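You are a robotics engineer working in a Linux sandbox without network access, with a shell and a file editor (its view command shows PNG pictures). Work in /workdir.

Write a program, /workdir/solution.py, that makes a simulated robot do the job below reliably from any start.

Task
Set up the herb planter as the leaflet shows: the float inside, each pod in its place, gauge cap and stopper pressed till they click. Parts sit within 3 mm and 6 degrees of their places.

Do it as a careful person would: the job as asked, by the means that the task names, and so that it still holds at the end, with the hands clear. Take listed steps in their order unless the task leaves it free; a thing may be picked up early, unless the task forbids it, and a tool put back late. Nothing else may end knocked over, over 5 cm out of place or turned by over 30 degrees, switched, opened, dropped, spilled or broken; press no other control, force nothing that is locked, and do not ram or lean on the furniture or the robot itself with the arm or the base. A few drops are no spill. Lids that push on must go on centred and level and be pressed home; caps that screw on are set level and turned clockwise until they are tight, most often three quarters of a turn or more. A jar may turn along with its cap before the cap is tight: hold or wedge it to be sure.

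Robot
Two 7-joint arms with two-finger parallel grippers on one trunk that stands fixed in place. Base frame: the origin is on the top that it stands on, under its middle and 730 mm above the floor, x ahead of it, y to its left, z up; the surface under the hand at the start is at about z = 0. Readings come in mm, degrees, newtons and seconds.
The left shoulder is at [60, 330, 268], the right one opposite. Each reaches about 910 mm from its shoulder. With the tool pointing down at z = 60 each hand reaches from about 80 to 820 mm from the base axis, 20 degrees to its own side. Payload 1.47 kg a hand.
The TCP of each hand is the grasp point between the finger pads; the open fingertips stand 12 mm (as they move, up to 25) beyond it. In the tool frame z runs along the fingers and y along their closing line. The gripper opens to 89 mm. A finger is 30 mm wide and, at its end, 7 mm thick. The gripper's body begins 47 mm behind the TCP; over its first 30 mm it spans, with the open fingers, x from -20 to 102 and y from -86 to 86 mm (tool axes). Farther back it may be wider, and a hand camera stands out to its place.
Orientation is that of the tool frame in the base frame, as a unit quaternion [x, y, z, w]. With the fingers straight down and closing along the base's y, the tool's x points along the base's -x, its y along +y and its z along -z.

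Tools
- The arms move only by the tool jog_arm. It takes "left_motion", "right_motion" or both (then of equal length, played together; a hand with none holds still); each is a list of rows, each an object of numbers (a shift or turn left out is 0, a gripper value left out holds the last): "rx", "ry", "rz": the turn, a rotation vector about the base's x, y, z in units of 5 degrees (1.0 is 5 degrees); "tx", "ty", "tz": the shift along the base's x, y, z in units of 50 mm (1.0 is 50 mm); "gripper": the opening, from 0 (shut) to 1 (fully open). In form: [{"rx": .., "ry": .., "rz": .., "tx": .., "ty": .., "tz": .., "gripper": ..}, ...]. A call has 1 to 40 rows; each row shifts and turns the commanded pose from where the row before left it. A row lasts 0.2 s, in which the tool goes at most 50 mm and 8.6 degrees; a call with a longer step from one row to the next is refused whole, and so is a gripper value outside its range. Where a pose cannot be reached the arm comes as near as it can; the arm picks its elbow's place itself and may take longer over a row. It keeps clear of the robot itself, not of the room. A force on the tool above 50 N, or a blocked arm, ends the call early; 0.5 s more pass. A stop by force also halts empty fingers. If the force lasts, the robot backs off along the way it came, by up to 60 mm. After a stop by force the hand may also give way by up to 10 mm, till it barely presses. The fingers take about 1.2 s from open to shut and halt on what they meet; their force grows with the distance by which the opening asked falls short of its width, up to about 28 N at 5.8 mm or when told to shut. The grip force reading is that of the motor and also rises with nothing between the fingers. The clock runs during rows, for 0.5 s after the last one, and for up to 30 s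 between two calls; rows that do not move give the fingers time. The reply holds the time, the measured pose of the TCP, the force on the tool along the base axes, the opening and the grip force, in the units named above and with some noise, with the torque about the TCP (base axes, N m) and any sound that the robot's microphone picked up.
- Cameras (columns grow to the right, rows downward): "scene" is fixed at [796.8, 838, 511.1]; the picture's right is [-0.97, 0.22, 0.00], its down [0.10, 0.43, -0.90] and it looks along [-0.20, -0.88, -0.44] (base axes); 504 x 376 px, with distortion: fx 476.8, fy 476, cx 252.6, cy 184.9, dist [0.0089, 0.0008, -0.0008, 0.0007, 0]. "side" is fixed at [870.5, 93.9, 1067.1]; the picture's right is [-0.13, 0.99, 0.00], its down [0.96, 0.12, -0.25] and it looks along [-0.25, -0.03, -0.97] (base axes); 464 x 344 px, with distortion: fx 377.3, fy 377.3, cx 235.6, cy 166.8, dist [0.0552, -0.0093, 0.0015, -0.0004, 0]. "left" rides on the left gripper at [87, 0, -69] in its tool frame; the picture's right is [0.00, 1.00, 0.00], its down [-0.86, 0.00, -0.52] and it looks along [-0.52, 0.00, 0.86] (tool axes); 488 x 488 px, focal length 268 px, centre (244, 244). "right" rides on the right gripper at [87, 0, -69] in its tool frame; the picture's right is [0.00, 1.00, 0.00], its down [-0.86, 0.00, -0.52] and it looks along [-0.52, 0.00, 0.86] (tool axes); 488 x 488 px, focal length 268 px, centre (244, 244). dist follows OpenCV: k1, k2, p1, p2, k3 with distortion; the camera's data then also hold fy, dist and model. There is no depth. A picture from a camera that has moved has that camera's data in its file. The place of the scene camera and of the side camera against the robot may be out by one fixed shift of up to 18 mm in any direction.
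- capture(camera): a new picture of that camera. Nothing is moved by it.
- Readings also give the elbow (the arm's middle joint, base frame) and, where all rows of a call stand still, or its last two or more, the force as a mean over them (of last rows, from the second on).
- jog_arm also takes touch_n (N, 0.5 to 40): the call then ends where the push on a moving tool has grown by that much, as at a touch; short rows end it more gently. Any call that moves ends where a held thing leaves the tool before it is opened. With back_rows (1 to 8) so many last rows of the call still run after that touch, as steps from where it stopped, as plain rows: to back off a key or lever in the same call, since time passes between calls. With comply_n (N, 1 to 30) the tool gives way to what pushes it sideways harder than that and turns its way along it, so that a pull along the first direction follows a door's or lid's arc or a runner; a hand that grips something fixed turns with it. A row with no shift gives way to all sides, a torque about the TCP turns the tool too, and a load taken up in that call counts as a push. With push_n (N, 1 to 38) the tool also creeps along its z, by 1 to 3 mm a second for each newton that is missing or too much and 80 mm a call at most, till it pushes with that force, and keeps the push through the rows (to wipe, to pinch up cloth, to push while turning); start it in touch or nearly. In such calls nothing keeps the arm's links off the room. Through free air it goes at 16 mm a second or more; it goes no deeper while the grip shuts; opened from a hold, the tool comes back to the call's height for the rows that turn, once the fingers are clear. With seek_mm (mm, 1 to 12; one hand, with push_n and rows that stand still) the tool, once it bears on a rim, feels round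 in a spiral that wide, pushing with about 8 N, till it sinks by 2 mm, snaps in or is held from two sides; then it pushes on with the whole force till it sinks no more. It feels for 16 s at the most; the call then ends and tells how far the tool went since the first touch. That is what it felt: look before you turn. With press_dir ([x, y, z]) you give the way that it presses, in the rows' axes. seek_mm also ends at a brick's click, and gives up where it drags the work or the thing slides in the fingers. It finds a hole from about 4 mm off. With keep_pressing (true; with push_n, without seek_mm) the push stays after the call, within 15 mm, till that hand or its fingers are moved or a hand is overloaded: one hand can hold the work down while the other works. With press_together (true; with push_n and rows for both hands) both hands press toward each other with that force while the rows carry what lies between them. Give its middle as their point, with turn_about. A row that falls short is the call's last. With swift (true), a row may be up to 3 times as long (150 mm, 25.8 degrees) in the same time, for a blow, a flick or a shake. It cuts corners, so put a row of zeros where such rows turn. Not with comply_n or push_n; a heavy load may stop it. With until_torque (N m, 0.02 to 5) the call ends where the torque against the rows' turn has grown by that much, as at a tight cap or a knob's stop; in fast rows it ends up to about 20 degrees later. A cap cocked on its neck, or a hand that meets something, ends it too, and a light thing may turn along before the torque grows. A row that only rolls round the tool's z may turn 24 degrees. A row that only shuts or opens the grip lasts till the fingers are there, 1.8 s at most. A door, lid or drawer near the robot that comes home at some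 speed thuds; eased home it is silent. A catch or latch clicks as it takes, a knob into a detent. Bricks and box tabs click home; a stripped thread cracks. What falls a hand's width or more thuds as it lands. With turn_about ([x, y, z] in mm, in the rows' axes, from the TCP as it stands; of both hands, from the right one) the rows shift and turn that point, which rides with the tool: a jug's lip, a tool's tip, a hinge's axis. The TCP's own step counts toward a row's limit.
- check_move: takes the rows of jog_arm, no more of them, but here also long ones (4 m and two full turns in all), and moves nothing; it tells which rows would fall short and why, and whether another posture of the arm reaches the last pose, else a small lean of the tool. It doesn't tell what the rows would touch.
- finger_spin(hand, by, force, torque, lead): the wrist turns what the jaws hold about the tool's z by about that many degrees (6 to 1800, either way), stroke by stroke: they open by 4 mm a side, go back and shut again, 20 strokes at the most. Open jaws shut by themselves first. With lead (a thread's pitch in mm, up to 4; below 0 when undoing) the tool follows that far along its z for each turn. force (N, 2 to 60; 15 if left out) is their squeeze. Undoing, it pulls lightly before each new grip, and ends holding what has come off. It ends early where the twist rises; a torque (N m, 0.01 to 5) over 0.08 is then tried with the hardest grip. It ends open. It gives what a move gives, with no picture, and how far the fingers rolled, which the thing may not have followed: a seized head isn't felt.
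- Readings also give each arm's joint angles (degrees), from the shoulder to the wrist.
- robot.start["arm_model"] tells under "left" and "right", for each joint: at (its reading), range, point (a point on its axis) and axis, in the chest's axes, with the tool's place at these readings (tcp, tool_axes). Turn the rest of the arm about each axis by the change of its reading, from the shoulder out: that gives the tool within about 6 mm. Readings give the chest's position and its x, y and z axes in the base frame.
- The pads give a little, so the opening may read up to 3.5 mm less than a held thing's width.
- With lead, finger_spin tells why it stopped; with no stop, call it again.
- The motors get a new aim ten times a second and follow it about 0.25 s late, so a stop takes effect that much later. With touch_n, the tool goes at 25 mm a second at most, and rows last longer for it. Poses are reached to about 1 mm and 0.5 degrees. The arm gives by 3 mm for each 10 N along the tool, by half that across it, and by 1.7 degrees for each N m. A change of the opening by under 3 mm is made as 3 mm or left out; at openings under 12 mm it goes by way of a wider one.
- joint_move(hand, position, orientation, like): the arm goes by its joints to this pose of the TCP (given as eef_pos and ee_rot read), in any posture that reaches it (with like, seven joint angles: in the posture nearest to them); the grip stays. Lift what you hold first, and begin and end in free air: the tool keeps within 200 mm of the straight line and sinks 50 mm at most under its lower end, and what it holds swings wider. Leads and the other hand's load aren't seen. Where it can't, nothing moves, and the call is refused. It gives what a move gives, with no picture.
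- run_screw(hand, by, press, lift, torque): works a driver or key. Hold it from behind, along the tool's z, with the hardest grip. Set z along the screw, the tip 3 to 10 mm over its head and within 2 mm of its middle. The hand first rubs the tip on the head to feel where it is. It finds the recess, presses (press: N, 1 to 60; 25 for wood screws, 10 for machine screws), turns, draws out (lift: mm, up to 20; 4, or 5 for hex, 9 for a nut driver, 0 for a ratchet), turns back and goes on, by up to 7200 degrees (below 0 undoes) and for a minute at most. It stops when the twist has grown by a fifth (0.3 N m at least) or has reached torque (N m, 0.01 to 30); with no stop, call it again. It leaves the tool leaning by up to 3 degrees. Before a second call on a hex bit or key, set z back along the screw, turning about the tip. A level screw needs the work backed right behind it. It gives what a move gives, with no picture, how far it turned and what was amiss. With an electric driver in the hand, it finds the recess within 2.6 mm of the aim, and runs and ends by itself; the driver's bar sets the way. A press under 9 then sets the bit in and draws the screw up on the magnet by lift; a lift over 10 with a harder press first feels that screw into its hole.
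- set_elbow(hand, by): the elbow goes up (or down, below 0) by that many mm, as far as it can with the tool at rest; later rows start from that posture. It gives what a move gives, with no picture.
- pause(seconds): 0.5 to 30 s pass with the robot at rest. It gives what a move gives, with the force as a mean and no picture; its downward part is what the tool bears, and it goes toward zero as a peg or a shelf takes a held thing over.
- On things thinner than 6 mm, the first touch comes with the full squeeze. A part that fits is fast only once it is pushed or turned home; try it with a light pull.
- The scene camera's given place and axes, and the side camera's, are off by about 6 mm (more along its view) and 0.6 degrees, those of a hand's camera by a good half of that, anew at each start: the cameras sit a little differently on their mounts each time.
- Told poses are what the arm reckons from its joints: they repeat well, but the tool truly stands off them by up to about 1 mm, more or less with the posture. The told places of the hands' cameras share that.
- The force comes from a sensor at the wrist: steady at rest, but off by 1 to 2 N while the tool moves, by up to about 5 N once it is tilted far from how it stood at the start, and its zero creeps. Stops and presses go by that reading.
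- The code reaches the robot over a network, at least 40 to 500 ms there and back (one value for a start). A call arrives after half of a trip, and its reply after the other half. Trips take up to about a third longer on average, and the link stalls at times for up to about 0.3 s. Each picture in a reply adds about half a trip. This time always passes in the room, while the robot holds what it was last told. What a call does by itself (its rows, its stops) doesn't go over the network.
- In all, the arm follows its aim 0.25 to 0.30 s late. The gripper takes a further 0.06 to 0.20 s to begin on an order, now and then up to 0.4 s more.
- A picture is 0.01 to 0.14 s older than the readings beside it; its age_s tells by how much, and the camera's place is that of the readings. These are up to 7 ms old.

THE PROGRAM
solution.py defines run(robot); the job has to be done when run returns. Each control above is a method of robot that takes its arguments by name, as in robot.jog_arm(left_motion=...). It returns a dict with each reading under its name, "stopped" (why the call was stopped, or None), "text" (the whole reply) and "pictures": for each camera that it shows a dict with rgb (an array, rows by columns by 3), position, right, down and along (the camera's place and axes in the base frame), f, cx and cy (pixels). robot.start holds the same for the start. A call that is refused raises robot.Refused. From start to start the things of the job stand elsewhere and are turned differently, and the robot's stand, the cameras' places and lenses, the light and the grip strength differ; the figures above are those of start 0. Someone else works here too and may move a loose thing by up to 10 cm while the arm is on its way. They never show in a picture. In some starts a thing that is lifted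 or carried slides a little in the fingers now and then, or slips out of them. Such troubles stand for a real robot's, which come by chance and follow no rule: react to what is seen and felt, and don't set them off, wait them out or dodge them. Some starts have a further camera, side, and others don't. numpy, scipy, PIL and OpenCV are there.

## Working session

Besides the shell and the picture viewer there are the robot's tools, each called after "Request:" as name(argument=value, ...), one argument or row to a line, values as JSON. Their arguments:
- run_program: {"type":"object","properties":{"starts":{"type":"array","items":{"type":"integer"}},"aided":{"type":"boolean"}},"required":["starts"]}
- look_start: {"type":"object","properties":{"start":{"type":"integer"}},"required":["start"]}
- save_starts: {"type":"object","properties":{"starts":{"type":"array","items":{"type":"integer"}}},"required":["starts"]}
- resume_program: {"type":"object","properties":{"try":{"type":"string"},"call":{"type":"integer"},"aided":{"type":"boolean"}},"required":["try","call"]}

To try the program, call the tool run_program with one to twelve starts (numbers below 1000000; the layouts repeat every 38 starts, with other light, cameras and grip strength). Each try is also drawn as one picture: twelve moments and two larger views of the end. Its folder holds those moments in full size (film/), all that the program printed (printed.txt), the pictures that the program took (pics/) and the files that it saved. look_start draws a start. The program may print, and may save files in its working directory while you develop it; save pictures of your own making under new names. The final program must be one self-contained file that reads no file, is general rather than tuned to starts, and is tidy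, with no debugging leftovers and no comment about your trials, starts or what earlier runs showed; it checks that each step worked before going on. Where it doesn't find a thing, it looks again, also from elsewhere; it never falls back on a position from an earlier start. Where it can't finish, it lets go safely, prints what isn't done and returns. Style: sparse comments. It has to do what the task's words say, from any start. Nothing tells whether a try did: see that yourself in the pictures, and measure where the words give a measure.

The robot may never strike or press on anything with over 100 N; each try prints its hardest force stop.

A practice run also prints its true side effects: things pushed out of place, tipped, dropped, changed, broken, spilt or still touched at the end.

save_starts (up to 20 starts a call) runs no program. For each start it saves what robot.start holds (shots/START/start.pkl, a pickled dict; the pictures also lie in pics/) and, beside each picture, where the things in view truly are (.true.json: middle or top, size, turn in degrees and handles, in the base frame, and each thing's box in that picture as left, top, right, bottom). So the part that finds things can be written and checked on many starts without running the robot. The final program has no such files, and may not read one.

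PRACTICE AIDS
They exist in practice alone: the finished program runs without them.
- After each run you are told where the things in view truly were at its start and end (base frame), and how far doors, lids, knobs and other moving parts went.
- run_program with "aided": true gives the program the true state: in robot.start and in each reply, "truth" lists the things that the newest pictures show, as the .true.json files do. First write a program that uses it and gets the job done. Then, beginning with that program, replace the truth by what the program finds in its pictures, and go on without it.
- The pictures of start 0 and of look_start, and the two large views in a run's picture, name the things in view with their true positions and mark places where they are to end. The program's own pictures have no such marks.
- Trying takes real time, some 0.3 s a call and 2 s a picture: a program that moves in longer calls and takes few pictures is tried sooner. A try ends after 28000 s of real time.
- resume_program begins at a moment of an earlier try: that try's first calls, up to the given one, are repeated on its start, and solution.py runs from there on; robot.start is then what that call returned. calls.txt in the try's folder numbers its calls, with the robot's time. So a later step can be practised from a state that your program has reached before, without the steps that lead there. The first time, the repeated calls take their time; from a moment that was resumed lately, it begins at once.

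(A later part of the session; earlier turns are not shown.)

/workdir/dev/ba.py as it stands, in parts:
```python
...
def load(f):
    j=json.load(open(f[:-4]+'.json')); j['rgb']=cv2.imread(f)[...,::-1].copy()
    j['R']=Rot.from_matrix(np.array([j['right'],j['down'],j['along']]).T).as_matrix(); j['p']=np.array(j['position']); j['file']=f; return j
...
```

```bash
cd /workdir; cat src/a_shapes.py
```

```text
"""Sets up the herb planter: float, deck, gauge cap, stopper, net pots, pods and domes.

The hand cameras find every part by fitting its outline. Lengths are in mm, angles in degrees.
"""
import itertools

import cv2
import numpy as np
from scipy.spatial.transform import Rotation

EX, EY, EZ = np.eye(3)
ALL = np.eye(3)


# ---------------------------------------------------------------- geometry

def unit(v):
    return v / np.maximum(np.linalg.norm(v, axis=-1, keepdims=True), 1e-9)


def turn(rotvec):
    return Rotation.from_rotvec(rotvec, degrees=True).as_matrix()


def turn_of(R):
    return Rotation.from_matrix(R).as_rotvec(degrees=True)


def angle(a, b):
    return np.degrees(np.arccos(np.clip(np.dot(unit(a), unit(b)), -1, 1)))


def swing(a, b):
    """The shortest turn that takes direction a to direction b."""
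    axis = np.cross(a, b)
    if np.linalg.norm(axis) < 1e-6:
        axis = np.cross(a, EX if abs(a[0]) < 0.9 else EY)
    return turn(unit(axis) * angle(a, b))


def ramp(x, zero, one):
    return np.clip((x - zero) / (one - zero), 0, 1)


def grid(*axes):
    return np.stack(np.meshgrid(*axes, indexing='ij'), -1).astype(float)


class Pose:
    def __init__(self, p=(0, 0, 0), R=ALL):
        self.p, self.R = np.array(p, float), np.array(R, float)

    def __matmul__(self, other):
        return Pose(self.apply(other.p), self.R @ other.R)

    @property
    def inverse(self):
        return Pose(-self.p @ self.R, self.R.T)

    @property
    def axis(self):
        return self.R[:, 2]

    def apply(self, X):
        return np.asarray(X, float) @ self.R.T + self.p

    def local(self, X):
        return (np.asarray(X, float) - self.p) @ self.R

    def shifted(self, d):
        return Pose(self.p + d, self.R)

    def turned(self, R, about):
        return Pose(R @ (self.p - about) + about, R @ self.R)


def flat(x, y, z, yaw=0):
    return Pose((x, y, z), turn(EZ * yaw))


def ray_span(origin, rays, low, high):
    """Where rays enter and leave a box, in multiples of their length."""
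    inverse = 1 / np.where(abs(rays) < 1e-9, 1e-9, rays)
    a, b = (low - origin) * inverse, (high - origin) * inverse
    return np.minimum(a, b).max(-1), np.maximum(a, b).min(-1)


class Sweep:
    """A profile of (radius, height, colour of the face that ends there), led round a point or a rectangle."""

    def __init__(self, *profile, at=(0, 0), half=(0, 0), solid=True):
        self.corners = np.array([c[:2] for c in profile], float)
        self.colours = [c[2] if len(c) > 2 else None for c in profile[1:]]
        self.along = unit(np.diff(self.corners, axis=0))
        self.normals = self.along[:, ::-1] * [1, -1]
        self.at, self.half, self.solid = np.array(at, float), np.array(half, float), solid
        reach = self.half + self.corners[:, 0].max()
        self.low = np.r_[self.at - reach, self.corners[:, 1].min()]
        self.high = np.r_[self.at + reach, self.corners[:, 1].max()]
        if solid:
            section = self.corners.copy()
            section[section[:, 0] == 0, 0] = -200
            self.start = np.array([-self.half.min(), self.low[2] - 10])
            self.end = self.corners.max(0) + 10
            cells = grid(*[np.arange(a, b + 1) for a, b in zip(self.start, self.end)])
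            self.table = -np.array([[cv2.pointPolygonTest(section.astype('f4'), tuple(c), True) for c in row]
                                    for row in cells], 'f4')

    def distance(self, X):
        d = abs(X[..., :2] - self.at) - self.half
        radius = np.linalg.norm(np.maximum(d, 0), axis=-1) + np.minimum(d.max(-1), 0)
        place = np.stack([radius, X[..., 2]], -1)
        inside = np.clip(place, self.start, self.end - 1)
        return sample(self.table, (inside - self.start)[..., ::-1]) + np.linalg.norm(place - inside, axis=-1)

    def loop(self, radius, step):
        """Points of the path that the profile is led round, and the outward direction at each."""
        n = 4 * int(np.clip(radius * 1.6 / step, 2, 24))
        a = (np.arange(n) + 0.5) * 2 * np.pi / n
        out = np.c_[np.cos(a), np.sin(a)]
        base, outs = [np.sign(out) * self.half], [out]
        for k, sign in itertools.product((0, 1), (1, -1)):
            run = np.arange(step - self.half[1 - k], self.half[1 - k], 2 * step)
            outs.append(np.tile(np.eye(2)[k] * sign, (len(run), 1)))
            base.append(outs[-1] * self.half + np.outer(run, np.eye(2)[1 - k]))
        return np.pad(np.vstack(base) + self.at, ((0, 0), (0, 1))), np.pad(np.vstack(outs), ((0, 0), (0, 1)))

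    def edges(self, eye, step):
        """Yields (points, tangents, outward directions, inner colour, outer colour) as seen from eye."""
        for k in range(1, len(self.corners) - 1):
            (r, z), before, after = self.corners[k], self.colours[k - 1], self.colours[k]
            base, out = self.loop(r, step)
            X, T = base + out * r + EZ * z, np.cross(EZ, out)
            na, nb, across = (out * v[0] + EZ * v[1] for v in (self.normals[k - 1], self.normals[k],
                                                              self.along[k - 1] + self.along[k]))
            a, b = ((n * (eye - X)).sum(1) > 0 for n in (na, nb))
            if self.along[k] @ self.normals[k - 1] < 0:
                for seen, colour in ((a & ~b, before), (b & ~a, after)):
                    yield X[seen], T[seen], (na + nb)[seen], colour, None
            if before != after or self.along[k] @ self.along[k - 1] < 0.1:
                yield X[a & b], T[a & b], across[a & b], before, after
        if self.half.any():
            return
        offset = eye - np.r_[self.at, 0]
        for k, ((r, z), (nr, nz)) in enumerate(zip(self.corners, self.normals)):
            cosine = (nr * r + nz * (z - offset[2])) / (nr * np.hypot(*offset[:2]) + 1e-9)
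            if nr < 0.05 or abs(cosine) >= 1:
                continue
            n = max(1, int(np.linalg.norm(self.corners[k + 1] - (r, z)) / step))
            rz = (r, z) + np.outer((np.arange(n) + 0.5) / n, self.corners[k + 1] - (r, z))
            for a in np.arctan2(offset[1], offset[0]) + np.array([1, -1]) * np.arccos(cosine):
                out = np.array([np.cos(a), np.sin(a), 0])
                T, O = (np.tile(out * v[0] + EZ * v[1], (n, 1)) for v in (self.along[k], (nr, nz)))
                yield np.r_[self.at, 0] + rz[:, :1] * out + rz[:, 1:] * EZ, T, O, self.colours[k], None


def sample(image, uv, how=cv2.INTER_LINEAR):
    """The image's values at (column, row) places of any array shape."""
    places = uv.reshape(-1, 2).astype('f4')
    n = len(places)
    places = np.concatenate([places, np.zeros((256 - n % 256, 2), 'f4')]).reshape(-1, 256, 2)
    values = cv2.remap(image, places, None, how, borderMode=cv2.BORDER_REPLICATE)
    return values.reshape(-1, *image.shape[2:])[:n].reshape(uv.shape[:-1] + image.shape[2:])


class Shape:
    def __init__(self, name, *sweeps):
        self.name, self.sweeps = name, sweeps
        self.solids = [s for s in sweeps if s.solid]
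        self.low = np.min([s.low for s in self.solids], 0)
        self.high = np.max([s.high for s in self.solids], 0)
        self.middle = (self.low + self.high) / 2
        self.size = np.linalg.norm(self.high - self.middle)
        self.clear = any('glass' in s.colours for s in sweeps)

    def distance(self, X):
        return np.min([s.distance(X) for s in self.solids], 0)

    def blocks(self, origin, rays, near, far):
        """Which rays pass through the shape between these multiples of their length."""
        enter, leave = ray_span(origin, rays, self.low, self.high)
        enter, leave = np.maximum(enter, near), np.minimum(leave, far)
        hit = enter < leave
        if hit.any():
            t = enter[hit, None] + (leave - enter)[hit, None] * np.linspace(0.02, 0.98, 28)
            hit[hit] = self.distance(origin + rays[hit, None] * t[..., None]).min(1) < -0.35
        return hit


class Thing:
    def __init__(self, shape, pose, quality=0.0):
        self.shape, self.pose, self.quality = shape, pose, quality

    @property
    def middle(self):
        return self.pose.apply(self.shape.middle)

    @property
    def tilt(self):
        return angle(self.pose.axis, EZ)

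    def at(self, pose):
        return Thing(self.shape, pose)

    def distance(self, X):
        return self.shape.distance(self.pose.local(X))


# ---------------------------------------------------------------- the kit

GAUGE_AT, FILLER_AT, WELLS_AT = (-108, 22), (-108, -20), ((-50, 0), (20, 0), (90, 0))
MAT_TOP, TANK_FLOOR, TANK_TOP, DECK_LIP, DECK_TOP = 8, 3, 60, 6, 10


def hole(at, radius, z, colour):
    return Sweep((radius + 3, z), (radius, z, colour), (radius, z - 4, 'black'), at=at, solid=False)


def pod(name, colour):
    return Shape(name, Sweep((0, 0), (11, 0, 'black'), (15.5, 38, 'black'), (16.5, 38.1, 'black'),
                             (16.5, 64, colour), (0, 64, colour)),
                 Sweep((0, 64), (1.5, 64), (1.5, 72), (11, 74), (11, 78), (0, 78)))


MAT = Shape('mat', Sweep((0, 0), (15, 0), (15, MAT_TOP, 'mat'), (0, MAT_TOP, 'mat'), half=(405, 150)),
            Sweep((0, 8), (1, 8), (1, 24, 'wood'), (0, 24, 'wood'), at=(295, 105), half=(89, 24)))
LEAFLET = Shape('leaflet', Sweep((0, -2), (1, -2), (1, 0, 'white'), (0, 0, 'white'), at=(0, 150), half=(209, 149)))
TANK = Shape('tank', Sweep((0, 0), (8, 0), (8, TANK_TOP, 'white'), (5, TANK_TOP, 'white'), (5, TANK_FLOOR, 'white'),
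                           (0, TANK_FLOOR), half=(127, 42)),
             Sweep((16, 3), (16, 13, 'white'), (13.5, 13, 'white'), (13.5, 3, 'white'), at=GAUGE_AT))
DECK = Shape('deck', Sweep((0, 0), (4, 0), (4, DECK_LIP), (8, DECK_LIP), (8, DECK_TOP, 'green'),
                           (0, DECK_TOP, 'green'), half=(127, 42)),
             Sweep((9, DECK_TOP), (9, 20), (5.5, 20, 'green'), (5.5, DECK_TOP, 'black'), at=GAUGE_AT),
             hole(FILLER_AT, 11.5, DECK_TOP, 'green'), *[hole(at, 21.3, DECK_TOP, 'green') for at in WELLS_AT])
FLOAT = Shape('float', Sweep((0, 0), (12, 0, 'cream'), (12, 30, 'cream'), (3, 30, 'cream'), (3, 80, 'red'),
                             (0, 80, 'red')))
CAP = Shape('gauge cap', Sweep((0, 0), (12, 0, 'glass'), (12, 30, 'glass'), (13, 30, 'red'), (13, 34, 'red'),
                               (0, 34, 'red')))
STOPPER = Shape('stopper', Sweep((0, 0), (11, 0, 'blue'), (11, 6, 'blue'), (15, 6, 'blue'), (15, 19.5, 'blue'),
                                 (13.5, 21, 'blue'), (0, 21, 'blue')))
POT = Shape('net pot', Sweep((0, 0), (15.5, 0, 'black'), (20.5, 42, 'black'), (27, 42, 'black'), (27, 45, 'black'),
                             (21, 45, 'black'), (21, 55, 'black'), (18.5, 55, 'black'), (13.5, 3), (0, 3)))
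DOME = Shape('dome', Sweep((23, 0), (25.5, 0, 'glass'), (25.5, 4, 'glass'), (24.5, 4, 'glass'), (24.5, 35, 'glass'),
                           (22.6, 41.1, 'glass'), (17.3, 46.3, 'glass'), (9.4, 49.8, 'glass'), (0, 51, 'glass')))
PODS = {'purple': pod('basil pod', 'purple'), 'yellow': pod('mint pod', 'yellow'), 'orange': pod('thyme pod', 'orange')}
```

```bash
cd /workdir; cat src/b_vision.py
```

```text
# ---------------------------------------------------------------- the gripper's shape

def fingertip(width):
    """How far the fingertips stand beyond the TCP at this opening."""
    return float(np.interp(width, (0, 20, 40, 60, 75, 89), (23.7, 24.2, 23.2, 20.3, 16.6, 11.6)))


def gripper_boxes(width):
    """Low and high corners, in the tool frame, of boxes that make up the hand; the fingers come first."""
    tip, w = fingertip(width), width / 2
    link = np.interp(width, (0, 30, 60, 89), (51, 64, 75, 85))
    one_side = [((-15, w, tip - 8), (15, w + 7, tip)), ((-15, w, tip - 40), (15, w + 13, tip - 8)),
                ((-14, w, tip - 54), (14, w + 19, tip - 38)), ((-9, w, tip - 66), (9, (w + 19 + link) / 2, tip - 50)),
                ((-9, w, -82), (9, link, tip - 60))]
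    boxes = []
    for (x0, y0, z0), (x1, y1, z1) in one_side:
        boxes += [((x0, y0, z0), (x1, y1, z1)), ((x0, -y1, z0), (x1, -y0, z1))]
    boxes += [((-27, -50, -85), (27, 50, -47)), ((-36, -50, -150), (36, 50, -85)), ((-58, -18, -121), (-30, 18, -84)),
              ((36, -14, -125), (80, 14, -88)), ((76, -16, -102), (103, 16, -65)), ((-44, -52, -200), (44, 52, -150))]
    return np.array(boxes, float)


# ---------------------------------------------------------------- pictures

HUES = {'green': (-130, 22, 0.22), 'yellow': (-85, 14, 0.45), 'orange': (-46, 12, 0.55), 'red': (-5, 16, 0.45),
        'purple': (52, 25, 0.25), 'blue': (150, 25, 0.18)}
MAT_CHROMA = np.array([0.155, -0.16])


class Camera:
    """A hand camera's deviation from its told place, and its colour cast."""

    def __init__(self):
        self.mount, self.cast = Pose(), np.array([0.025, -0.04])


class Picture:
    def __init__(self, data, camera, tool, width):
        self.camera, self.tool, self.width = camera, tool, width
        axes = np.array([data['right'], data['down'], data['along']]).T
        self.told = Pose(data['position'], Rotation.from_matrix(axes).as_matrix())
        self.f, self.centre = data['f'], np.array([data['cx'], data['cy']]) - 0.5
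        rgb = np.asarray(data['rgb'], 'f4')
        self.size = np.array(rgb.shape[1::-1])
        smooth = cv2.GaussianBlur(rgb, (0, 0), 0.7)
        self.slopes = [cv2.Sobel(smooth, cv2.CV_32F, k, 1 - k, scale=1 / 8) for k in (1, 0)]
        self.level = cv2.GaussianBlur(rgb.mean(2), (0, 0), 4) + 20
        log = np.log(cv2.GaussianBlur(rgb, (0, 0), 1.0) + 4)
        self.chroma, self.light = log[..., ::2] - log[..., 1:2], log.mean(2)
        self.maps = {}

    @property
    def pose(self):
        return self.told @ self.camera.mount

    def project(self, X):
        Y = self.pose.local(X)
        return self.centre + self.f * Y[..., :2] / np.maximum(Y[..., 2:], 1)

    def shows(self, X, others=()):
        """Which points lie in the frame and are hidden neither by the hand nor by the other things."""
        uv = self.project(X)
        seen = ((uv > 4) & (uv < self.size - 5)).all(-1)
        eye, rays = self.pose.p, X[seen] - self.pose.p
        free = np.ones(len(rays), bool)
        for low, high in gripper_boxes(self.width)[:11] + [[-1, -0.3, -1], [1, 0.3, 1]]:
            enter, leave = ray_span(self.tool.local(eye), rays @ self.tool.R, low, high)
            free &= (enter > np.minimum(leave, 1)) | (leave < 0)
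        for other in others:
            if not other.shape.clear:
                free &= ~other.shape.blocks(other.pose.local(eye), rays @ other.pose.R, 0, 0.99)
        seen[seen] = free
        return seen

    def likeness(self, colour):
        """For each pixel, from 0 to 1, how well it matches this colour."""
        if colour not in self.maps:
            a, b = (self.chroma - self.camera.cast.astype('f4')).transpose(2, 0, 1)
            hue, strength = np.degrees(np.arctan2(b, a)), np.hypot(a, b)
            brown = (a * MAT_CHROMA[0] + b * MAT_CHROMA[1]) / (MAT_CHROMA @ MAT_CHROMA)
            if colour in HUES:
                middle, spread, least = HUES[colour]
                off = abs((hue - middle + 180) % 360 - 180)
                like = ramp(off, 1.6 * spread, 0.7 * spread) * ramp(strength, 0.7 * least, 1.25 * least)
            elif colour == 'black':
                like = ramp(self.light + 0.5 * np.clip(brown, 0, 1), 5.0, 3.3) * ramp(strength, 0.7, 0.4)
            elif colour == 'white':
                like = ramp(strength, 0.16, 0.07) * ramp(self.light, 4.0, 4.8)
            elif colour == 'glass':
                like = ramp(brown, 1.0, 0.45) * ramp(strength, 0.35, 0.25) * ramp(self.light, 3.3, 3.9)
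            elif colour == 'cream':
                like = ramp(np.hypot(a - 0.03, (b + 0.15) / 2), 0.13, 0.05) * ramp(self.light, 3.6, 4.4)
            elif colour == 'mat':
                like = ramp(np.hypot(a - MAT_CHROMA[0], b - MAT_CHROMA[1]), 0.10, 0.05)
            else:
                like = ramp(abs(hue + 58), 22, 12) * ramp(strength, 0.24, 0.30)
            self.maps[colour] = like.astype('f4')
        return self.maps[colour]


def colour_at(pictures, colour, X, others=()):
    """The mean likeness to a colour at points in space, over the pictures that show them."""
    total, count = np.zeros(X.shape[:-1]), np.zeros(X.shape[:-1])
    for picture in pictures:
        seen = picture.shows(X, others)
        total[seen] += sample(picture.likeness(colour), picture.project(X[seen]))
        count += seen
    return total / np.maximum(count, 1), count


class Outline:
    """The edges of a thing that a picture should show."""

    def __init__(self, thing, picture, others=(), spacing=3.0):
        self.picture, shape, pose = picture, thing.shape, thing.pose
        eye = pose.local(picture.pose.p)
        step = spacing * np.linalg.norm(eye - shape.middle) / picture.f
        runs = [run for sweep in shape.sweeps for run in sweep.edges(eye, step) if run[3]]
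        X, T, O = (np.vstack([run[k] for run in runs]) for k in range(3))
        inner, outer = (np.concatenate([[run[k] or ''] * len(run[0]) for run in runs]) for k in (3, 4))
        keep = picture.shows(pose.apply(X), others)
        self.share = keep.mean()
        rays = X - eye
        keep &= ~shape.blocks(eye, rays, 0, 0.99)
        before_itself = shape.blocks(eye, rays + unit(O) * step / 2, 1.01, 3) & (outer == '') & (inner != 'red')
        self.X, self.inner = pose.apply(X[keep]), inner[keep]
        self.crease = (before_itself | (inner == outer))[keep]
        self.uv = picture.project(self.X)
        tangent, outward = (picture.project(self.X + V[keep] @ pose.R.T * 0.1) - self.uv for V in (T, O))
        self.normal = unit(tangent[:, ::-1] * [1, -1])
        self.normal *= np.where((self.normal * outward).sum(1) < 0, -1, 1)[:, None]
        self.faint = np.where(self.inner == 'glass', 0.018, 0.04)[:, None]

    def evidence(self, uv, how=cv2.INTER_LINEAR):
        """For places (edge point, trial): the contrast across the edge, and how much it looks like this edge."""
        picture, normal = self.picture, self.normal[:, None]
        gx, gy = (sample(slope, uv, how) for slope in picture.slopes)
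        across = ((gx * normal[..., :1] + gy * normal[..., 1:]) ** 2).mean(-1)
        aligned = across / ((gx ** 2 + gy ** 2).mean(-1) + 1e-6)
        relative = across / sample(picture.level, uv) ** 2
        like = np.full(across.shape, 0.35)
        for colour in set(self.inner):
            own = (self.inner == colour) & ~self.crease
            inside, outside = (sample(picture.likeness(colour), uv[own] + normal[own] * s) for s in (-2.2, 2.2))
            like[own] = np.clip(0.1 + 0.3 * inside + 1.8 * (inside - outside), 0.08, 1)
        return np.sqrt(across), relative / (relative + self.faint ** 2) * aligned ** 2 * like

    def peaks(self, reach):
        """Offsets along the normals at which the picture has edges, and the weight of each."""
        steps = np.arange(-reach - 1, reach + 1.1, 0.5)
        contrast, weight = self.evidence(self.uv[:, None] + self.normal[:, None] * steps[:, None], cv2.INTER_CUBIC)
        before, here, after = contrast[:, :-2], contrast[:, 1:-1], contrast[:, 2:]
        strongest = cv2.dilate(contrast, np.ones((1, 13), 'u1'))[:, 1:-1] if len(contrast) else here
        top = (here > before) & (here >= after)
        fine = np.clip(0.25 * (after - before) / np.maximum(2 * here - before - after, 1e-6), -0.3, 0.3)
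        return steps[1:-1] + fine, weight[:, 1:-1] * top * np.minimum(1, 1.6 * here / (strongest + 1e-6)) ** 2

    def motion(self, about):
        """How each edge point moves along its normal, in pixels, with a shift and a turn about a point."""
        camera = self.picture.pose
        Y = camera.local(self.X)
        g = np.c_[self.normal, -(self.normal * Y[:, :2]).sum(1) / Y[:, 2]] * self.picture.f / Y[:, 2:] @ camera.R.T
        return np.c_[g, np.cross(self.X - about, g) * np.pi / 180]


def solve(J, offsets, weights, prior, so_far, spreads):
    """The robust step that brings edge points onto picture edges, and how well each point then matches."""
    step = np.zeros(J.shape[1])
    for spread in spreads:
        miss = offsets - (J @ step)[:, None]
        w = weights * np.exp(-0.5 * (miss / spread) ** 2)
        total = w.sum(1)
        pull = (w * miss).sum(1) / (total + 1e-9)
        trust = total / (total + 0.25) / (4 * spread ** 2)
        step += np.linalg.solve((J.T * trust) @ J + np.diag(prior ** -2.0),
                                J.T @ (trust * pull) - (so_far + step) / prior ** 2)
    miss = offsets - (J @ step)[:, None]
    return step, np.minimum(1, (weights * np.exp(-0.5 * (miss / 1.2) ** 2)).sum(1))


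def moved(thing, step, frame):
    return thing.pose.turned(turn(frame @ step[3:]), thing.middle).shifted(frame @ step[:3])


def fit(thing, pictures, prior, others=(), frame=ALL, reaches=(5, 3, 2)):
    """Refines a pose; prior gives its spread along and about the frame's axes."""
    thing, prior, total = thing.at(thing.pose), np.maximum(prior, 1e-3), np.zeros(6)
    for reach in reaches:
        outlines = [o for o in (Outline(thing, picture, others) for picture in pictures) if len(o.X) > 8]
        if not outlines:
            return thing
        J = np.vstack([o.motion(thing.middle) for o in outlines]) @ np.kron(np.eye(2), frame)
        offsets, weights = (np.vstack(part) for part in zip(*[o.peaks(reach + 1) for o in outlines]))
        step, match = solve(J, offsets, weights, prior, total, np.geomspace(reach * 0.5, reach * 0.33, 5))
        thing.pose, total = moved(thing, step, frame), total + step
    crease = np.concatenate([o.crease for o in outlines])
    thing.quality = match[~crease].sum() / ((~crease).sum() + 8)
    return thing


def slide(thing, pictures, shifts, others=()):
    """The thing moved by whichever of the shifts lays its outline best on the pictures."""
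    score, count = np.zeros(len(shifts)), 8
    for picture in pictures:
        outline = Outline(thing, picture, others, spacing=5.0)
        if len(outline.X) > 4:
            score += outline.evidence(picture.project(outline.X[:, None] + shifts))[1][~outline.crease].sum(0)
            count += (~outline.crease).sum()
    return Thing(thing.shape, thing.pose.shifted(shifts[np.argmax(score)]), score.max() / count)


def disc(radius, step, frame=ALL):
    side = np.arange(-(radius // step), radius // step + 1) * step
    shifts = grid(side, side, [0]).reshape(-1, 3)
    return shifts[np.linalg.norm(shifts, axis=1) <= radius + 1e-6] @ frame.T


def calibrate(camera, pictures, things, others):
    """Finds how the camera sits on its mount, together with the places of things that stand flat."""
    prior = np.r_[[4.0] * 3, [0.5] * 3, np.tile([20, 20, 0.3, 0.01, 0.01, 5], len(things))]
    total = np.zeros(len(prior))
    for reach in (7, 4, 3, 2):
        rows, offsets, weights = [], [], []
        for (k, thing), picture in itertools.product(enumerate(things), pictures):
            outline = Outline(thing, picture, [o for o in others if o is not thing])
            if len(outline.X) > 8:
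                J = np.zeros((len(outline.X), len(prior)))
                J[:, :6] = -outline.motion(picture.pose.p) @ np.kron(np.eye(2), picture.pose.R)
                J[:, 6 + 6 * k:12 + 6 * k] = outline.motion(thing.middle)
                for gathered, part in zip((rows, offsets, weights), (J, *outline.peaks(reach + 1))):
                    gathered.append(part)
        step, match = solve(np.vstack(rows), np.vstack(offsets), np.vstack(weights), prior, total,
                            np.geomspace(reach * 0.5, reach * 0.33, 6))
        total += step
        camera.mount = camera.mount @ Pose(step[:3], turn(step[3:6]))
        for k, thing in enumerate(things):
            thing.pose = moved(thing, step[6 + 6 * k:12 + 6 * k], ALL)
    return match.mean()
```

```bash
cd /workdir; cat dev/base.py dev/kin.py dev/util.py dev/e3.py dev/off.py dev/mont.py; cat tmp/t1.py
```

```text
import numpy as np, time, pickle, os
from scipy.spatial.transform import Rotation as Rot
DOWN=np.array([[-1.,0,0],[0,1,0],[0,0,-1]])
def Rz(a): return Rot.from_euler('z',a,degrees=True).as_matrix()
def Ry(a): return Rot.from_euler('y',a,degrees=True).as_matrix()
def Rx(a): return Rot.from_euler('x',a,degrees=True).as_matrix()
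class B:
    def __init__(s,robot): s.r=robot; s.last=robot.start; s.log=[]
    def pose(s,h): return np.array(s.last[h+'_eef_pos']),Rot.from_quat(s.last[h+'_ee_rot']).as_matrix()
    def rows(s,h,p,R,step=40,astep=8,g=None):
        p0,R0=s.pose(h); d=np.array(p,float)-p0; w=np.degrees(Rot.from_matrix(R@R0.T).as_rotvec())
        n=int(max(1,np.ceil(np.linalg.norm(d)/step),np.ceil(np.linalg.norm(w)/astep)))
        row=dict(zip(('tx','ty','tz','rx','ry','rz'),map(float,np.r_[d/n/50,w/n/5])))
        if g is not None: row['gripper']=g/89
        return [dict(row) for i in range(n)]
    def jog(s,h,rows,**k):
        t=time.time(); s.last=s.r.jog_arm(**{h+'_motion':rows},**k); 
        l=s.last
        print(h,'t',l['t'],l[h+'_eef_pos'],l[h+'_ee_rot'],'F',l[h+'_wrist_force'],'w',l[h+'_gripper_width'],l[h+'_gripper_force'],l[h+'_joint angles'],l['stopped'],list(l.get('pictures',{})),'%.1fs'%(time.time()-t))
        return l
    def go(s,h,p,R=None,step=40,astep=8,g=None,**k):
        if R is None: R=s.pose(h)[1]
        rows=s.rows(h,p,R,step,astep,g)
        for i in range(0,len(rows),40): s.jog(h,rows[i:i+40],**k)
        return s.last
    def cap(s,c):
        t=time.time(); r=s.r.capture(camera=c); s.log.append(r); print('cap',c,'%.1fs'%(time.time()-t)); return r
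class Kin:
    def __init__(s,model,origin):
        s.at=np.radians(model['at']); s.lim=np.radians(model['range'])
        s.pt=np.array(model['point'])+origin; s.ax=np.array(model['axis']); s.ax/=np.linalg.norm(s.ax,axis=1)[:,None]
        s.tcp=np.array(model['tcp'])+origin; s.R0=Rot.from_matrix(np.array(model['tool_axes']).T).as_matrix()
        s.K=np.array([np.cross(np.eye(3),a) for a in s.ax]); s.K2=s.K@s.K
    def fk(s,q):
        q=np.atleast_2d(q); d=q-s.at; n=len(q)
        R=np.tile(np.eye(3),(n,1,1)); t=np.zeros((n,3)); P=[];A=[]
        for i in range(7):
            p=R@s.pt[i]+t; P.append(p); A.append(R@s.ax[i])
            R=R@(np.eye(3)+np.sin(d[:,i,None,None])*s.K[i]+(1-np.cos(d[:,i,None,None]))*s.K2[i])
            t=p-R@s.pt[i]
        return R@s.tcp+t,R@s.R0,np.stack(P,1),np.stack(A,1)
    def ik(s,p,R,q,it=40):
        q=np.atleast_2d(q).copy()
        for k in range(it):
            p0,R0,P,A=s.fk(q)
            e=np.c_[(p-p0)/300,Rot.from_matrix(R@R0.transpose(0,2,1)).as_rotvec()]
            J=np.concatenate([np.cross(A,p0[:,None]-P)/300,A],2).transpose(0,2,1)
            dq=(J.transpose(0,2,1)@np.linalg.solve(J@J.transpose(0,2,1)+1e-4*np.eye(6),e[...,None]))[...,0]
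            q+=dq*np.minimum(1,0.2/np.maximum(1e-9,abs(dq).max(1)))[:,None]
        return q,np.linalg.norm(e,axis=1)
CAMP=np.array([87.,0,-69]); CAMZ=np.array([-0.5175,0,0.8557])
class Bot(B):
    def __init__(s,robot):
        B.__init__(s,robot); st=robot.start
        s.k={h:Kin(st['arm_model'][h],np.array(st['chest position'])) for h in('left','right')}
    def post(s,h,p,R):
        k=s.k[h]; sg=1 if h=='right' else -1; d=p[:2]-k.pt[0,:2]; az=np.arctan2(d[1],d[0])
        q0=np.array([[sg*az,.5,0,1.4,0,1.2,j] for j in(-2,0,2)])
        q,e=k.ik(np.array(p,float),R,q0,80); q=(q+np.pi)%(2*np.pi)-np.pi
        ok=(e<2e-3)&(q>k.lim[:,0]+.03).all(1)&(q<k.lim[:,1]-.03).all(1)
        c=abs(q[:,2])+abs(q[:,4])*.3+1000*~ok
        i=np.argmin(c); return np.degrees(q[i]) if ok[i] else None
    def jm(s,h,p,R):
        p=np.array(p,float); q=s.post(h,p,R)
        if q is None: print('no posture',p); return False
        t=time.time()
        try: s.last=s.r.joint_move(hand=h,position=[float(x) for x in p],orientation=[float(x) for x in Rot.from_matrix(R).as_quat()],like=[float(x) for x in q])
        except s.r.Refused as e: print('refused',e); return False
        l=s.last; print('jm',h,'t',l['t'],np.round(p,1),l[h+'_eef_pos'],np.round(q),l[h+'_joint angles'],l['stopped'],'%.1fs'%(time.time()-t)); return True
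    def view(s,h,target,dist,R):
        p=np.array(target,float)-R@(CAMP+CAMZ*dist); return p
    def things(s,name): return [t for t in s.r.start['truth'] if name in t['name']]
def run(robot):
    b=Bot(robot)
    OUT=Rz(180)@DOWN
    RS=Ry(-15)@OUT
    tank=np.array(b.things('tank')[0]['centre'])
    log={}
    def cap(h,tag):
        r=b.r.capture(camera=h); p=r['pictures'][h]; p['hand']=h; p['tag']=tag; p['width']=b.last[h+'_gripper_width']; log[len(log)]=p
    b.jm('left',[400,470,270],RS)
    for h,ys in (('right',(-40,-230,-420)),('left',(110,290,470))):
        path=[(400,y) for y in ys[::-1]]+[(600,y) for y in ys]
        b.jm(h,[*path[0],270],RS)
        for x,y in path:
            b.go(h,[x,y,270],RS); cap(h,'survey')
        sg=1 if h=='right' else -1
        for yaw,lean in ((-85*sg,-10),(0,-15),(85*sg,-10),(165*sg,-5)):
            R=Rz(yaw)@Ry(lean)@OUT
            d=R@np.array([-.35,0,.937]); p=tank+[0,0,15]-d*240-R@CAMP
            if b.jm(h,p,R): cap(h,'calib')
        for t in robot.start['truth']:
            c=np.array(t['centre'])
            if t['size'][0]<100 and (c[1]>0)==(h=='left') and (t['tilt'] or np.random.rand()<.35):
                az=np.degrees(np.arctan2(c[1]+330*sg,c[0]-60))
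                for yaw in (az+50,az-40):
                    R=Rz(az)@Ry(-15 if c[0]>600 else 0)@Rz(yaw-az)@OUT
                    p=c-R[:,2]*20+[0,0,110]
                    if b.jm(h,p,R): cap(h,'close')
        b.go(h,[*b.pose(h)[0][:2],220])
        b.jm(h,[400,-430*sg,300],RS)
    pickle.dump(dict(pics=list(log.values()),truth=robot.start['truth'],start={k:v for k,v in robot.start.items() if k!='pictures'}),open('data.pkl','wb'))
    h='left'; tgt=np.array([500,300,200.]); b.go(h,tgt,OUT)
    for i in range(5):
        e=tgt-b.pose(h)[0]; b.jog(h,[dict(tx=e[0]/50,ty=e[1]/50,tz=e[2]/50)] if i%2 else [dict(tx=0.)])
import sys,pickle,json,glob,time,os
sys.path.insert(0,'/workdir/dev')
for f in sorted(glob.glob('/workdir/src/[a-c]_*.py')): exec(compile(open(f).read(),f,'exec'))
from mont import mont
np.set_printoptions(precision=2,suppress=True,linewidth=170)
NOM=Pose([87,0,-69],np.array([[0,1,0],[-.8557,0,-.5175],[-.5175,0,.8557]]).T)
def mk(d,cam,width=None):
    told=Pose(d['position'],Rotation.from_matrix(np.array([d['right'],d['down'],d['along']]).T).as_matrix())
    p=Picture(d,cam,d.get('tool') or told@NOM.inverse,d['width'] if width is None else width); p.rgb=d['rgb']; p.tag=d.get('tag'); p.hand=d.get('hand'); return p
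def pngpic(f,cam,width=89):
    d=json.load(open(f[:-4]+'.json')); d['rgb']=cv2.imread(f)[...,::-1].copy(); return mk(d,cam,width)
SH={'float':FLOAT,'deck':DECK,'net pot':POT,'purple':PODS['purple'],'yellow':PODS['yellow'],'orange':PODS['orange'],'dome':DOME,'gauge':CAP,'stopper':STOPPER,'tank':TANK,'mat':MAT}
def true_things(truth):
    o=[]
    for t in truth:
        for k,s in SH.items():
            if k in t['name']:
                th=Thing(s,flat(*t['centre'][:2],t['foot_top_z'][0],t['yaw'])); th.t=t; o.append(th)
    return o
def dataset(s,run='007'):
    d=pickle.load(open(glob.glob(f'/workdir/runs/{run}_start{s}/data.pkl')[0],'rb')); cams={'left':Camera(),'right':Camera()}
    return [mk(p,cams[p['hand']]) for p in d['pics']],cams,true_things(d['truth']),d
def draw(thing,pic,others=(),size=300,pad=1.25,gam=.7,more=()):
    c=pic.project(thing.middle); r=thing.shape.size*pic.f/pic.pose.local(thing.middle)[2]*pad; k=size/2/r
    M=np.array([[k,0,size/2-k*c[0]],[0,k,size/2-k*c[1]]])
    im=cv2.warpAffine(pic.rgb[...,::-1],M,(size,size),flags=cv2.INTER_CUBIC); im=(255*(im/255)**gam).astype('u1')
    for th in (thing,*more):
        o=Outline(th,pic,others)
        for uv,cr in zip(o.uv,o.crease):
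            q=(uv*k+M[:,2])*16; cv2.circle(im,(int(q[0]),int(q[1])),14,(255,255,0) if cr else (0,255,0),-1,cv2.LINE_AA,4)
    cv2.putText(im,'%s %.2f'%(thing.shape.name,thing.quality),(2,12),0,.45,(0,0,255),1)
    return im
import sys,cv2,numpy as np,os
def mont(files,out,nc=3,sc=1.0,crop=None):
    t=[]
    for f in files:
        im=cv2.imread(f) if isinstance(f,str) else f
        if crop: im=im[crop[1]:crop[3],crop[0]:crop[2]]
        im=cv2.resize(im,None,fx=sc,fy=sc,interpolation=cv2.INTER_CUBIC if sc>1 else cv2.INTER_AREA)
        if isinstance(f,str): cv2.putText(im,os.path.basename(f)[:-4],(4,16),0,0.5,(0,255,0),1)
        t.append(im)
    H=max(i.shape[0] for i in t);W=max(i.shape[1] for i in t)
    t=[cv2.copyMakeBorder(i,0,H-i.shape[0],0,W-i.shape[1],0) for i in t]
    while len(t)%nc: t.append(t[0]*0)
    cv2.imwrite(out,np.vstack([np.hstack(t[i:i+nc]) for i in range(0,len(t),nc)]))
if __name__=='__main__':
    mont(sys.argv[4:],sys.argv[1],int(sys.argv[2]),float(sys.argv[3]))
exec(open('dev/off.py').read())
ims=[]
for s in (5,8,11,16):
    P,cams,T,d=dataset(s)
    for h in cams:
        g=lambda sh:[t.at(t.pose) for t in T if t.shape is sh]
        for name,things,tags in (('tank',g(TANK),('calib',)),('tank all',g(TANK),('calib','survey','close')),('tank+deck',g(TANK)+g(DECK),('calib','survey','close'))):
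            cams[h].mount=Pose(); t0=time.time()
            q=calibrate(cams[h],[p for p in P if p.hand==h and p.tag in tags],things,[])
            print(s,h,'%-10s'%name,'%.2f'%q,cams[h].mount.p,turn_of(cams[h].mount.R),[np.r_[t.pose.p-g(t.shape)[0].pose.p,turn_of(t.pose.R@g(t.shape)[0].pose.R.T)[2]] for t in things],'%.1fs'%(time.time()-t0))
    if s==16:
        C=[p for p in P if p.tag=='calib']; ims+=[draw(things[0],C[i],size=620,pad=.95,gam=1.3) for i in (0,1)]+[draw(things[1],[p for p in P if p.tag=='survey'][4],size=620,pad=1)]
mont(ims,'tmp/a.png',3)
```

```bash
cd /workdir; ls start0/pics runs/005_start0/pics | head -80; python -c "
import pickle
T=pickle.load(open('tmp/T.pkl','rb'))
for t in T[0]: print(t)
"
```

```text
runs/005_start0/pics:
000_left.json
000_left.png
000_right.json
000_right.png
000_scene.json
000_scene.png
000_side.json
000_side.png
005_right.json
005_right.png
007_right.json
007_right.png
010_right.json
010_right.png
012_right.json
012_right.png
014_right.json
014_right.png
020_right.json
020_right.png
026_right.json
026_right.png
031_right.json
031_right.png
036_right.json
036_right.png
040_right.json
040_right.png
045_right.json
045_right.png
050_right.json
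050_right.png
056_right.json
056_right.png
063_left.json
063_left.png
067_left.json
067_left.png
073_left.json
073_left.png
077_left.json
077_left.png
082_left.json
082_left.png
087_left.json
087_left.png
092_left.json
092_left.png
096_left.json
096_left.png

start0/pics:
000_left.json
000_left.png
000_right.json
000_right.png
000_scene.json
000_scene.png
000_side.json
000_side.png
{'name': 'level float', 'centre': [689.0, 38.0, 48.0], 'size': [24.0, 24.0, 80.0], 'yaw': -155.0, 'tilt': 0, 'foot_top_z': [8.0, 88.0], 'box': [62, 328, 82, 369]}
{'name': 'green planter deck', 'centre': [645.0, -290.0, 18.0], 'size': [270.0, 100.0, 20.0], 'yaw': 90.0, 'tilt': 0, 'foot_top_z': [8.0, 28.0]}
{'name': 'black net pot', 'centre': [544.0, -418.0, 36.0], 'size': [54.0, 54.0, 55.0], 'yaw': -39.0, 'tilt': 0, 'foot_top_z': [8.0, 63.0]}
{'name': 'purple basil pod', 'centre': [688.0, 155.0, 47.0], 'size': [33.0, 33.0, 78.0], 'yaw': 174.0, 'tilt': 0, 'foot_top_z': [8.0, 86.0], 'box': [136, 325, 160, 373]}
{'name': 'clear dome', 'centre': [605.0, -9.0, 34.0], 'size': [51.0, 51.0, 51.0], 'yaw': 114.0, 'tilt': 0, 'foot_top_z': [8.0, 59.0], 'box': [9, 289, 62, 324]}
{'name': 'black net pot', 'centre': [495.0, -317.0, 36.0], 'size': [54.0, 54.0, 55.0], 'yaw': 90.0, 'tilt': 0, 'foot_top_z': [8.0, 63.0]}
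{'name': 'yellow mint pod', 'centre': [514.0, 391.0, 47.0], 'size': [33.0, 33.0, 78.0], 'yaw': 173.0, 'tilt': 0, 'foot_top_z': [8.0, 86.0], 'box': [286, 240, 315, 287]}
{'name': 'clear dome', 'centre': [547.0, 209.0, 34.0], 'size': [51.0, 51.0, 51.0], 'yaw': -13.0, 'tilt': 0, 'foot_top_z': [8.0, 59.0], 'box': [149, 251, 190, 296]}
{'name': 'black net pot', 'centre': [537.0, -222.0, 36.0], 'size': [54.0, 54.0, 55.0], 'yaw': 169.0, 'tilt': 0, 'foot_top_z': [8.0, 63.0]}
{'name': 'orange thyme pod', 'centre': [635.0, 87.0, 47.0], 'size': [33.0, 33.0, 78.0], 'yaw': -60.0, 'tilt': 0, 'foot_top_z': [8.0, 86.0], 'box': [77, 303, 107, 345]}
{'name': 'clear dome', 'centre': [633.0, 327.0, 34.0], 'size': [51.0, 51.0, 51.0], 'yaw': -97.0, 'tilt': 0, 'foot_top_z': [8.0, 59.0], 'box': [234, 295, 266, 337]}
{'name': 'gauge cap', 'centre': [733.0, 141.0, 21.0], 'size': [26.0, 26.0, 34.0], 'yaw': -1.0, 'tilt': 90, 'foot_top_z': [8.0, 34.0]}
{'name': 'blue filler stopper', 'centre': [684.0, 206.0, 19.0], 'size': [30.0, 30.0, 21.0], 'yaw': -83.0, 'tilt': 0, 'foot_top_z': [8.0, 29.0], 'box': [171, 324, 189, 342]}
{'name': 'white planter tank', 'centre': [495.0, -25.0, 38.0], 'size': [270.0, 100.0, 60.0], 'yaw': 90.0, 'tilt': 0, 'foot_top_z': [8.0, 68.0], 'box': [0, 203, 106, 289]}
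{'name': 'herb planter leaflet', 'centre': [217.0, -29.0, 133.0], 'size': [420.0, 193.0, 265.0], 'yaw': 106.0, 'tilt': 0, 'foot_top_z': [0.0, 265.0], 'box': [0, 0, 124, 65]}
{'name': 'brown potting mat', 'centre': [585.0, -25.0, 12.0], 'size': [840.0, 330.0, 24.0], 'yaw': 90.0, 'tilt': 0, 'foot_top_z': [0.0, 24.0], 'box': [0, 182, 302, 351]}
```

View /workdir/start0/pics/000_side.png

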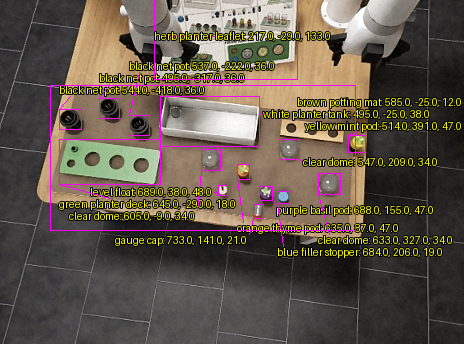

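View /workdir/tmp/a.png

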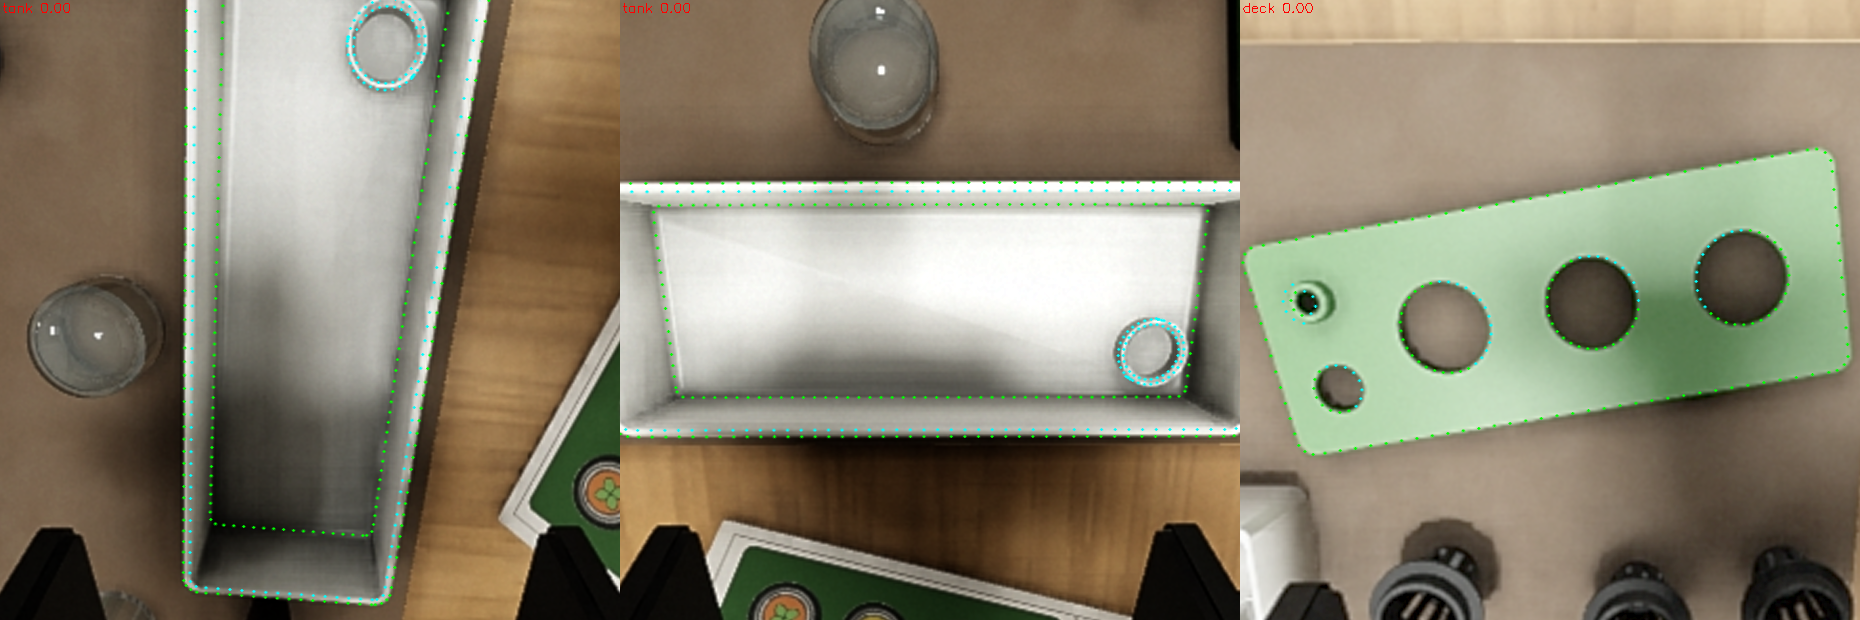

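```bash
cd /workdir; python -c "
import pickle,numpy as np
np.set_printoptions(precision=3,suppress=True,linewidth=170)
s=pickle.load(open('shots/0/start.pkl','rb'))
print([k for k in s])
for k,v in s['arm_model']['right'].items(): print(k,v)
for i in (1,5,9,13,22,30):
    s=pickle.load(open(f'shots/{i}/start.pkl','rb')); print(s['chest position'],np.array(s['chest axes']).ravel(),s['left_eef_pos'],s['right_eef_pos'],list(s['pictures']))
"
cat runs/006_start18/calls.txt | sed -n 1,12p; ls runs/006_start18 runs/006_start18/film
```

```text
['stopped', 'text', 't', 'left_eef_pos', 'left_ee_rot', 'left_wrist_force', 'left_ft_torque', 'left_gripper_width', 'left_gripper_force', 'left_joint angles', 'left_elbow', 'right_eef_pos', 'right_ee_rot', 'right_wrist_force', 'right_ft_torque', 'right_gripper_width', 'right_gripper_force', 'right_joint angles', 'right_elbow', 'chest position', 'chest axes', 'pictures', 'arm_model']
at [41.09, -7.13, -12.01, 118.02, -1.77, 69.17, -150.1]
range [[-175.0, 175.0], [-116.0, 118.0], [-175.0, 175.0], [-3.0, 181.0], [-175.0, 175.0], [-95.0, 178.0], [-175.0, 175.0]]
point [[60.0, -330.0, 0.0], [60.0, -330.0, 0.0], [32.6, -353.9, 290.8], [78.2, -328.6, 297.1], [381.0, -158.1, 246.5], [381.0, -158.1, 246.5], [446.8, -120.8, 149.2]]
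axis [[0.0, 0.0, 1.0], [-0.6572, 0.7537, 0.0], [-0.0935, -0.0815, 0.9923], [-0.4872, 0.8729, 0.0258], [0.8104, 0.4629, -0.359], [-0.497, 0.8678, -0.003], [-0.0017, -0.0044, -1.0]]
slides [False, False, False, False, False, False, False]
tcp [446.5, -121.5, -0.6]
tool_axes [[-1.0, 0.0018, 0.0017], [0.0018, 1.0, -0.0044], [-0.0017, -0.0044, -1.0]]
[-0.2, 0.2, 267.9] [1. 0. 0. 0. 1. 0. 0. 0. 1.] [412.9, 209.6, 318.9] [392.3, -553.6, 288.5] ['scene', 'right', 'left', 'side']
[-0.1, 0.1, 268.2] [1. 0. 0. 0. 1. 0. 0. 0. 1.] [378.8, 267.3, 297.8] [462.6, -4.6, 331.0] ['scene', 'right', 'left', 'side']
[-0.0, 0.1, 268.0] [1. 0. 0. 0. 1. 0. 0. 0. 1.] [350.6, 302.0, 327.2] [447.5, -118.8, 266.6] ['scene', 'right', 'left', 'side']
[0.1, -0.1, 267.9] [ 1. -0.  0.  0.  1.  0.  0.  0.  1.] [398.2, 236.0, 337.2] [374.3, -115.2, 343.0] ['scene', 'right', 'left', 'side']
[0.1, 0.2, 267.9] [1. 0. 0. 0. 1. 0. 0. 0. 1.] [434.6, 481.7, 361.6] [512.0, -40.0, 354.0] ['scene', 'right', 'left', 'side']
[0.0, 0.0, 268.0] [ 1. -0.  0.  0.  1.  0.  0.  0.  1.] [402.6, 331.4, 284.9] [542.6, -18.8, 281.8] ['scene', 'right', 'left', 'side']
1 1.8 s jog_arm
2 7.3 s joint_move
3 12.8 s joint_move
4 14.1 s jog_arm
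5 14.9 s jog_arm
6 15.0 s capture
7 15.1 s capture
8 16.5 s jog_arm
9 16.5 s capture
10 16.6 s capture
11 18.0 s jog_arm
12 18.1 s capture
runs/006_start18:
calls.txt
film
film.png
pics
printed.txt
solution.py

runs/006_start18/film:
00_0s.png
01_18s.png
02_36s.png
03_54s.png
04_73s.png
05_90s.png
06_103s.png
07_122s.png
08_144s.png
09_172s.png
10_202s.png
11_236s.png
```

```bash
cd /workdir; python -c "
import pickle,numpy as np
T=pickle.load(open('tmp/T.pkl','rb'))
for i in range(38):
    g=lambda n:[t for t in T[i] if n in t['name']]
    f=lambda n:' '.join('%d,%d'%tuple(t['centre'][:2]) for t in g(n))
    print(i,'tank',f('tank'),'| deck',f('deck'),int(g('deck')[0]['yaw']),'| cap',f('gauge'),'| float',f('float'),'| stop',f('stopper'),'| yel',f('yellow'))
"
```

```text
0 tank 495,-25 | deck 645,-290 90 | cap 733,141 | float 689,38 | stop 684,206 | yel 514,391
1 tank 495,-25 | deck 645,-290 90 | cap 717,130 | float 707,-70 | stop 710,-4 | yel 441,348
2 tank 495,-25 | deck 664,-287 104 | cap 714,25 | float 443,-187 | stop 734,88 | yel 466,385
3 tank 445,25 | deck 595,-240 90 | cap 686,194 | float 621,126 | stop 689,-125 | yel 379,286
4 tank 495,25 | deck 645,-240 90 | cap 712,168 | float 720,6 | stop 719,88 | yel 344,341
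5 tank 495,75 | deck 645,-190 90 | cap 668,177 | float 665,29 | stop 730,120 | yel 357,169
6 tank 495,-25 | deck 645,-290 90 | cap 726,48 | float 723,200 | stop 740,-226 | yel 434,182
7 tank 495,-25 | deck 649,-325 -91 | cap 711,257 | float 692,101 | stop 692,-13 | yel 388,269
8 tank 495,-25 | deck 645,-290 90 | cap 740,-28 | float 703,-90 | stop 667,163 | yel 369,372
9 tank 495,-25 | deck 670,-323 103 | cap 738,-120 | float 659,-105 | stop 682,211 | yel 391,241
10 tank 495,-25 | deck 659,-269 108 | cap 725,-13 | float 734,81 | stop 707,-81 | yel 323,324
11 tank 445,-75 | deck 595,-340 90 | cap 611,66 | float 688,-299 | stop 652,-56 | yel 312,158
12 tank 495,-25 | deck 645,-290 90 | cap 691,69 | float 724,-171 | stop 550,271 | yel 292,321
13 tank 495,-25 | deck 645,-290 90 | cap 736,-50 | float 682,-47 | stop 739,-171 | yel 433,199
14 tank 495,75 | deck 663,-217 -89 | cap 654,119 | float 662,27 | stop 717,126 | yel 303,313
15 tank 445,25 | deck 595,-240 90 | cap 688,102 | float 686,25 | stop 683,335 | yel 303,299
16 tank 495,75 | deck 634,-190 -81 | cap 712,349 | float 709,85 | stop 651,-18 | yel 357,303
17 tank 445,-75 | deck 595,-340 90 | cap 678,-243 | float 689,105 | stop 640,-172 | yel 451,325
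18 tank 495,-25 | deck 645,-290 90 | cap 655,4 | float 681,97 | stop 690,218 | yel 429,269
19 tank 495,-75 | deck 666,-382 -99 | cap 686,-144 | float 708,72 | stop 736,-25 | yel 435,290
20 tank 495,-25 | deck 645,-290 90 | cap 710,251 | float 728,86 | stop 739,14 | yel 376,135
21 tank 495,-25 | deck 629,-328 -76 | cap 714,-117 | float 656,-89 | stop 542,288 | yel 342,199
22 tank 495,25 | deck 645,-240 90 | cap 692,99 | float 721,166 | stop 701,353 | yel 372,296
23 tank 495,75 | deck 645,-190 90 | cap 708,218 | float 685,-27 | stop 667,132 | yel 303,325
24 tank 495,-25 | deck 645,-290 90 | cap 725,234 | float 664,48 | stop 735,-9 | yel 353,254
25 tank 495,-75 | deck 672,-346 90 | cap 708,-130 | float 680,113 | stop 720,-74 | yel 474,334
26 tank 495,-25 | deck 645,-290 90 | cap 651,-33 | float 663,19 | stop 713,167 | yel 429,330
27 tank 495,75 | deck 645,-190 90 | cap 738,-126 | float 729,-57 | stop 681,297 | yel 347,338
28 tank 495,75 | deck 645,-190 90 | cap 724,203 | float 721,3 | stop 719,74 | yel 508,482
29 tank 495,-25 | deck 645,-290 90 | cap 718,31 | float 664,-81 | stop 665,49 | yel 384,155
30 tank 495,75 | deck 645,-190 90 | cap 733,325 | float 737,-59 | stop 731,-105 | yel 391,449
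31 tank 495,-25 | deck 645,-290 90 | cap 706,194 | float 730,-211 | stop 728,289 | yel 289,362
32 tank 495,-25 | deck 664,-295 101 | cap 677,125 | float 657,-30 | stop 723,-17 | yel 521,357
33 tank 495,-25 | deck 645,-290 90 | cap 727,191 | float 686,-19 | stop 684,137 | yel 394,92
34 tank 445,25 | deck 614,-222 76 | cap 675,5 | float 670,52 | stop 507,327 | yel 384,418
35 tank 445,25 | deck 595,-240 90 | cap 615,47 | float 609,158 | stop 673,106 | yel 372,384
36 tank 495,-25 | deck 610,-329 -91 | cap 711,123 | float 691,-197 | stop 659,39 | yel 274,271
37 tank 495,-25 | deck 665,-313 85 | cap 707,290 | float 727,-25 | stop 690,217 | yel 360,246
```

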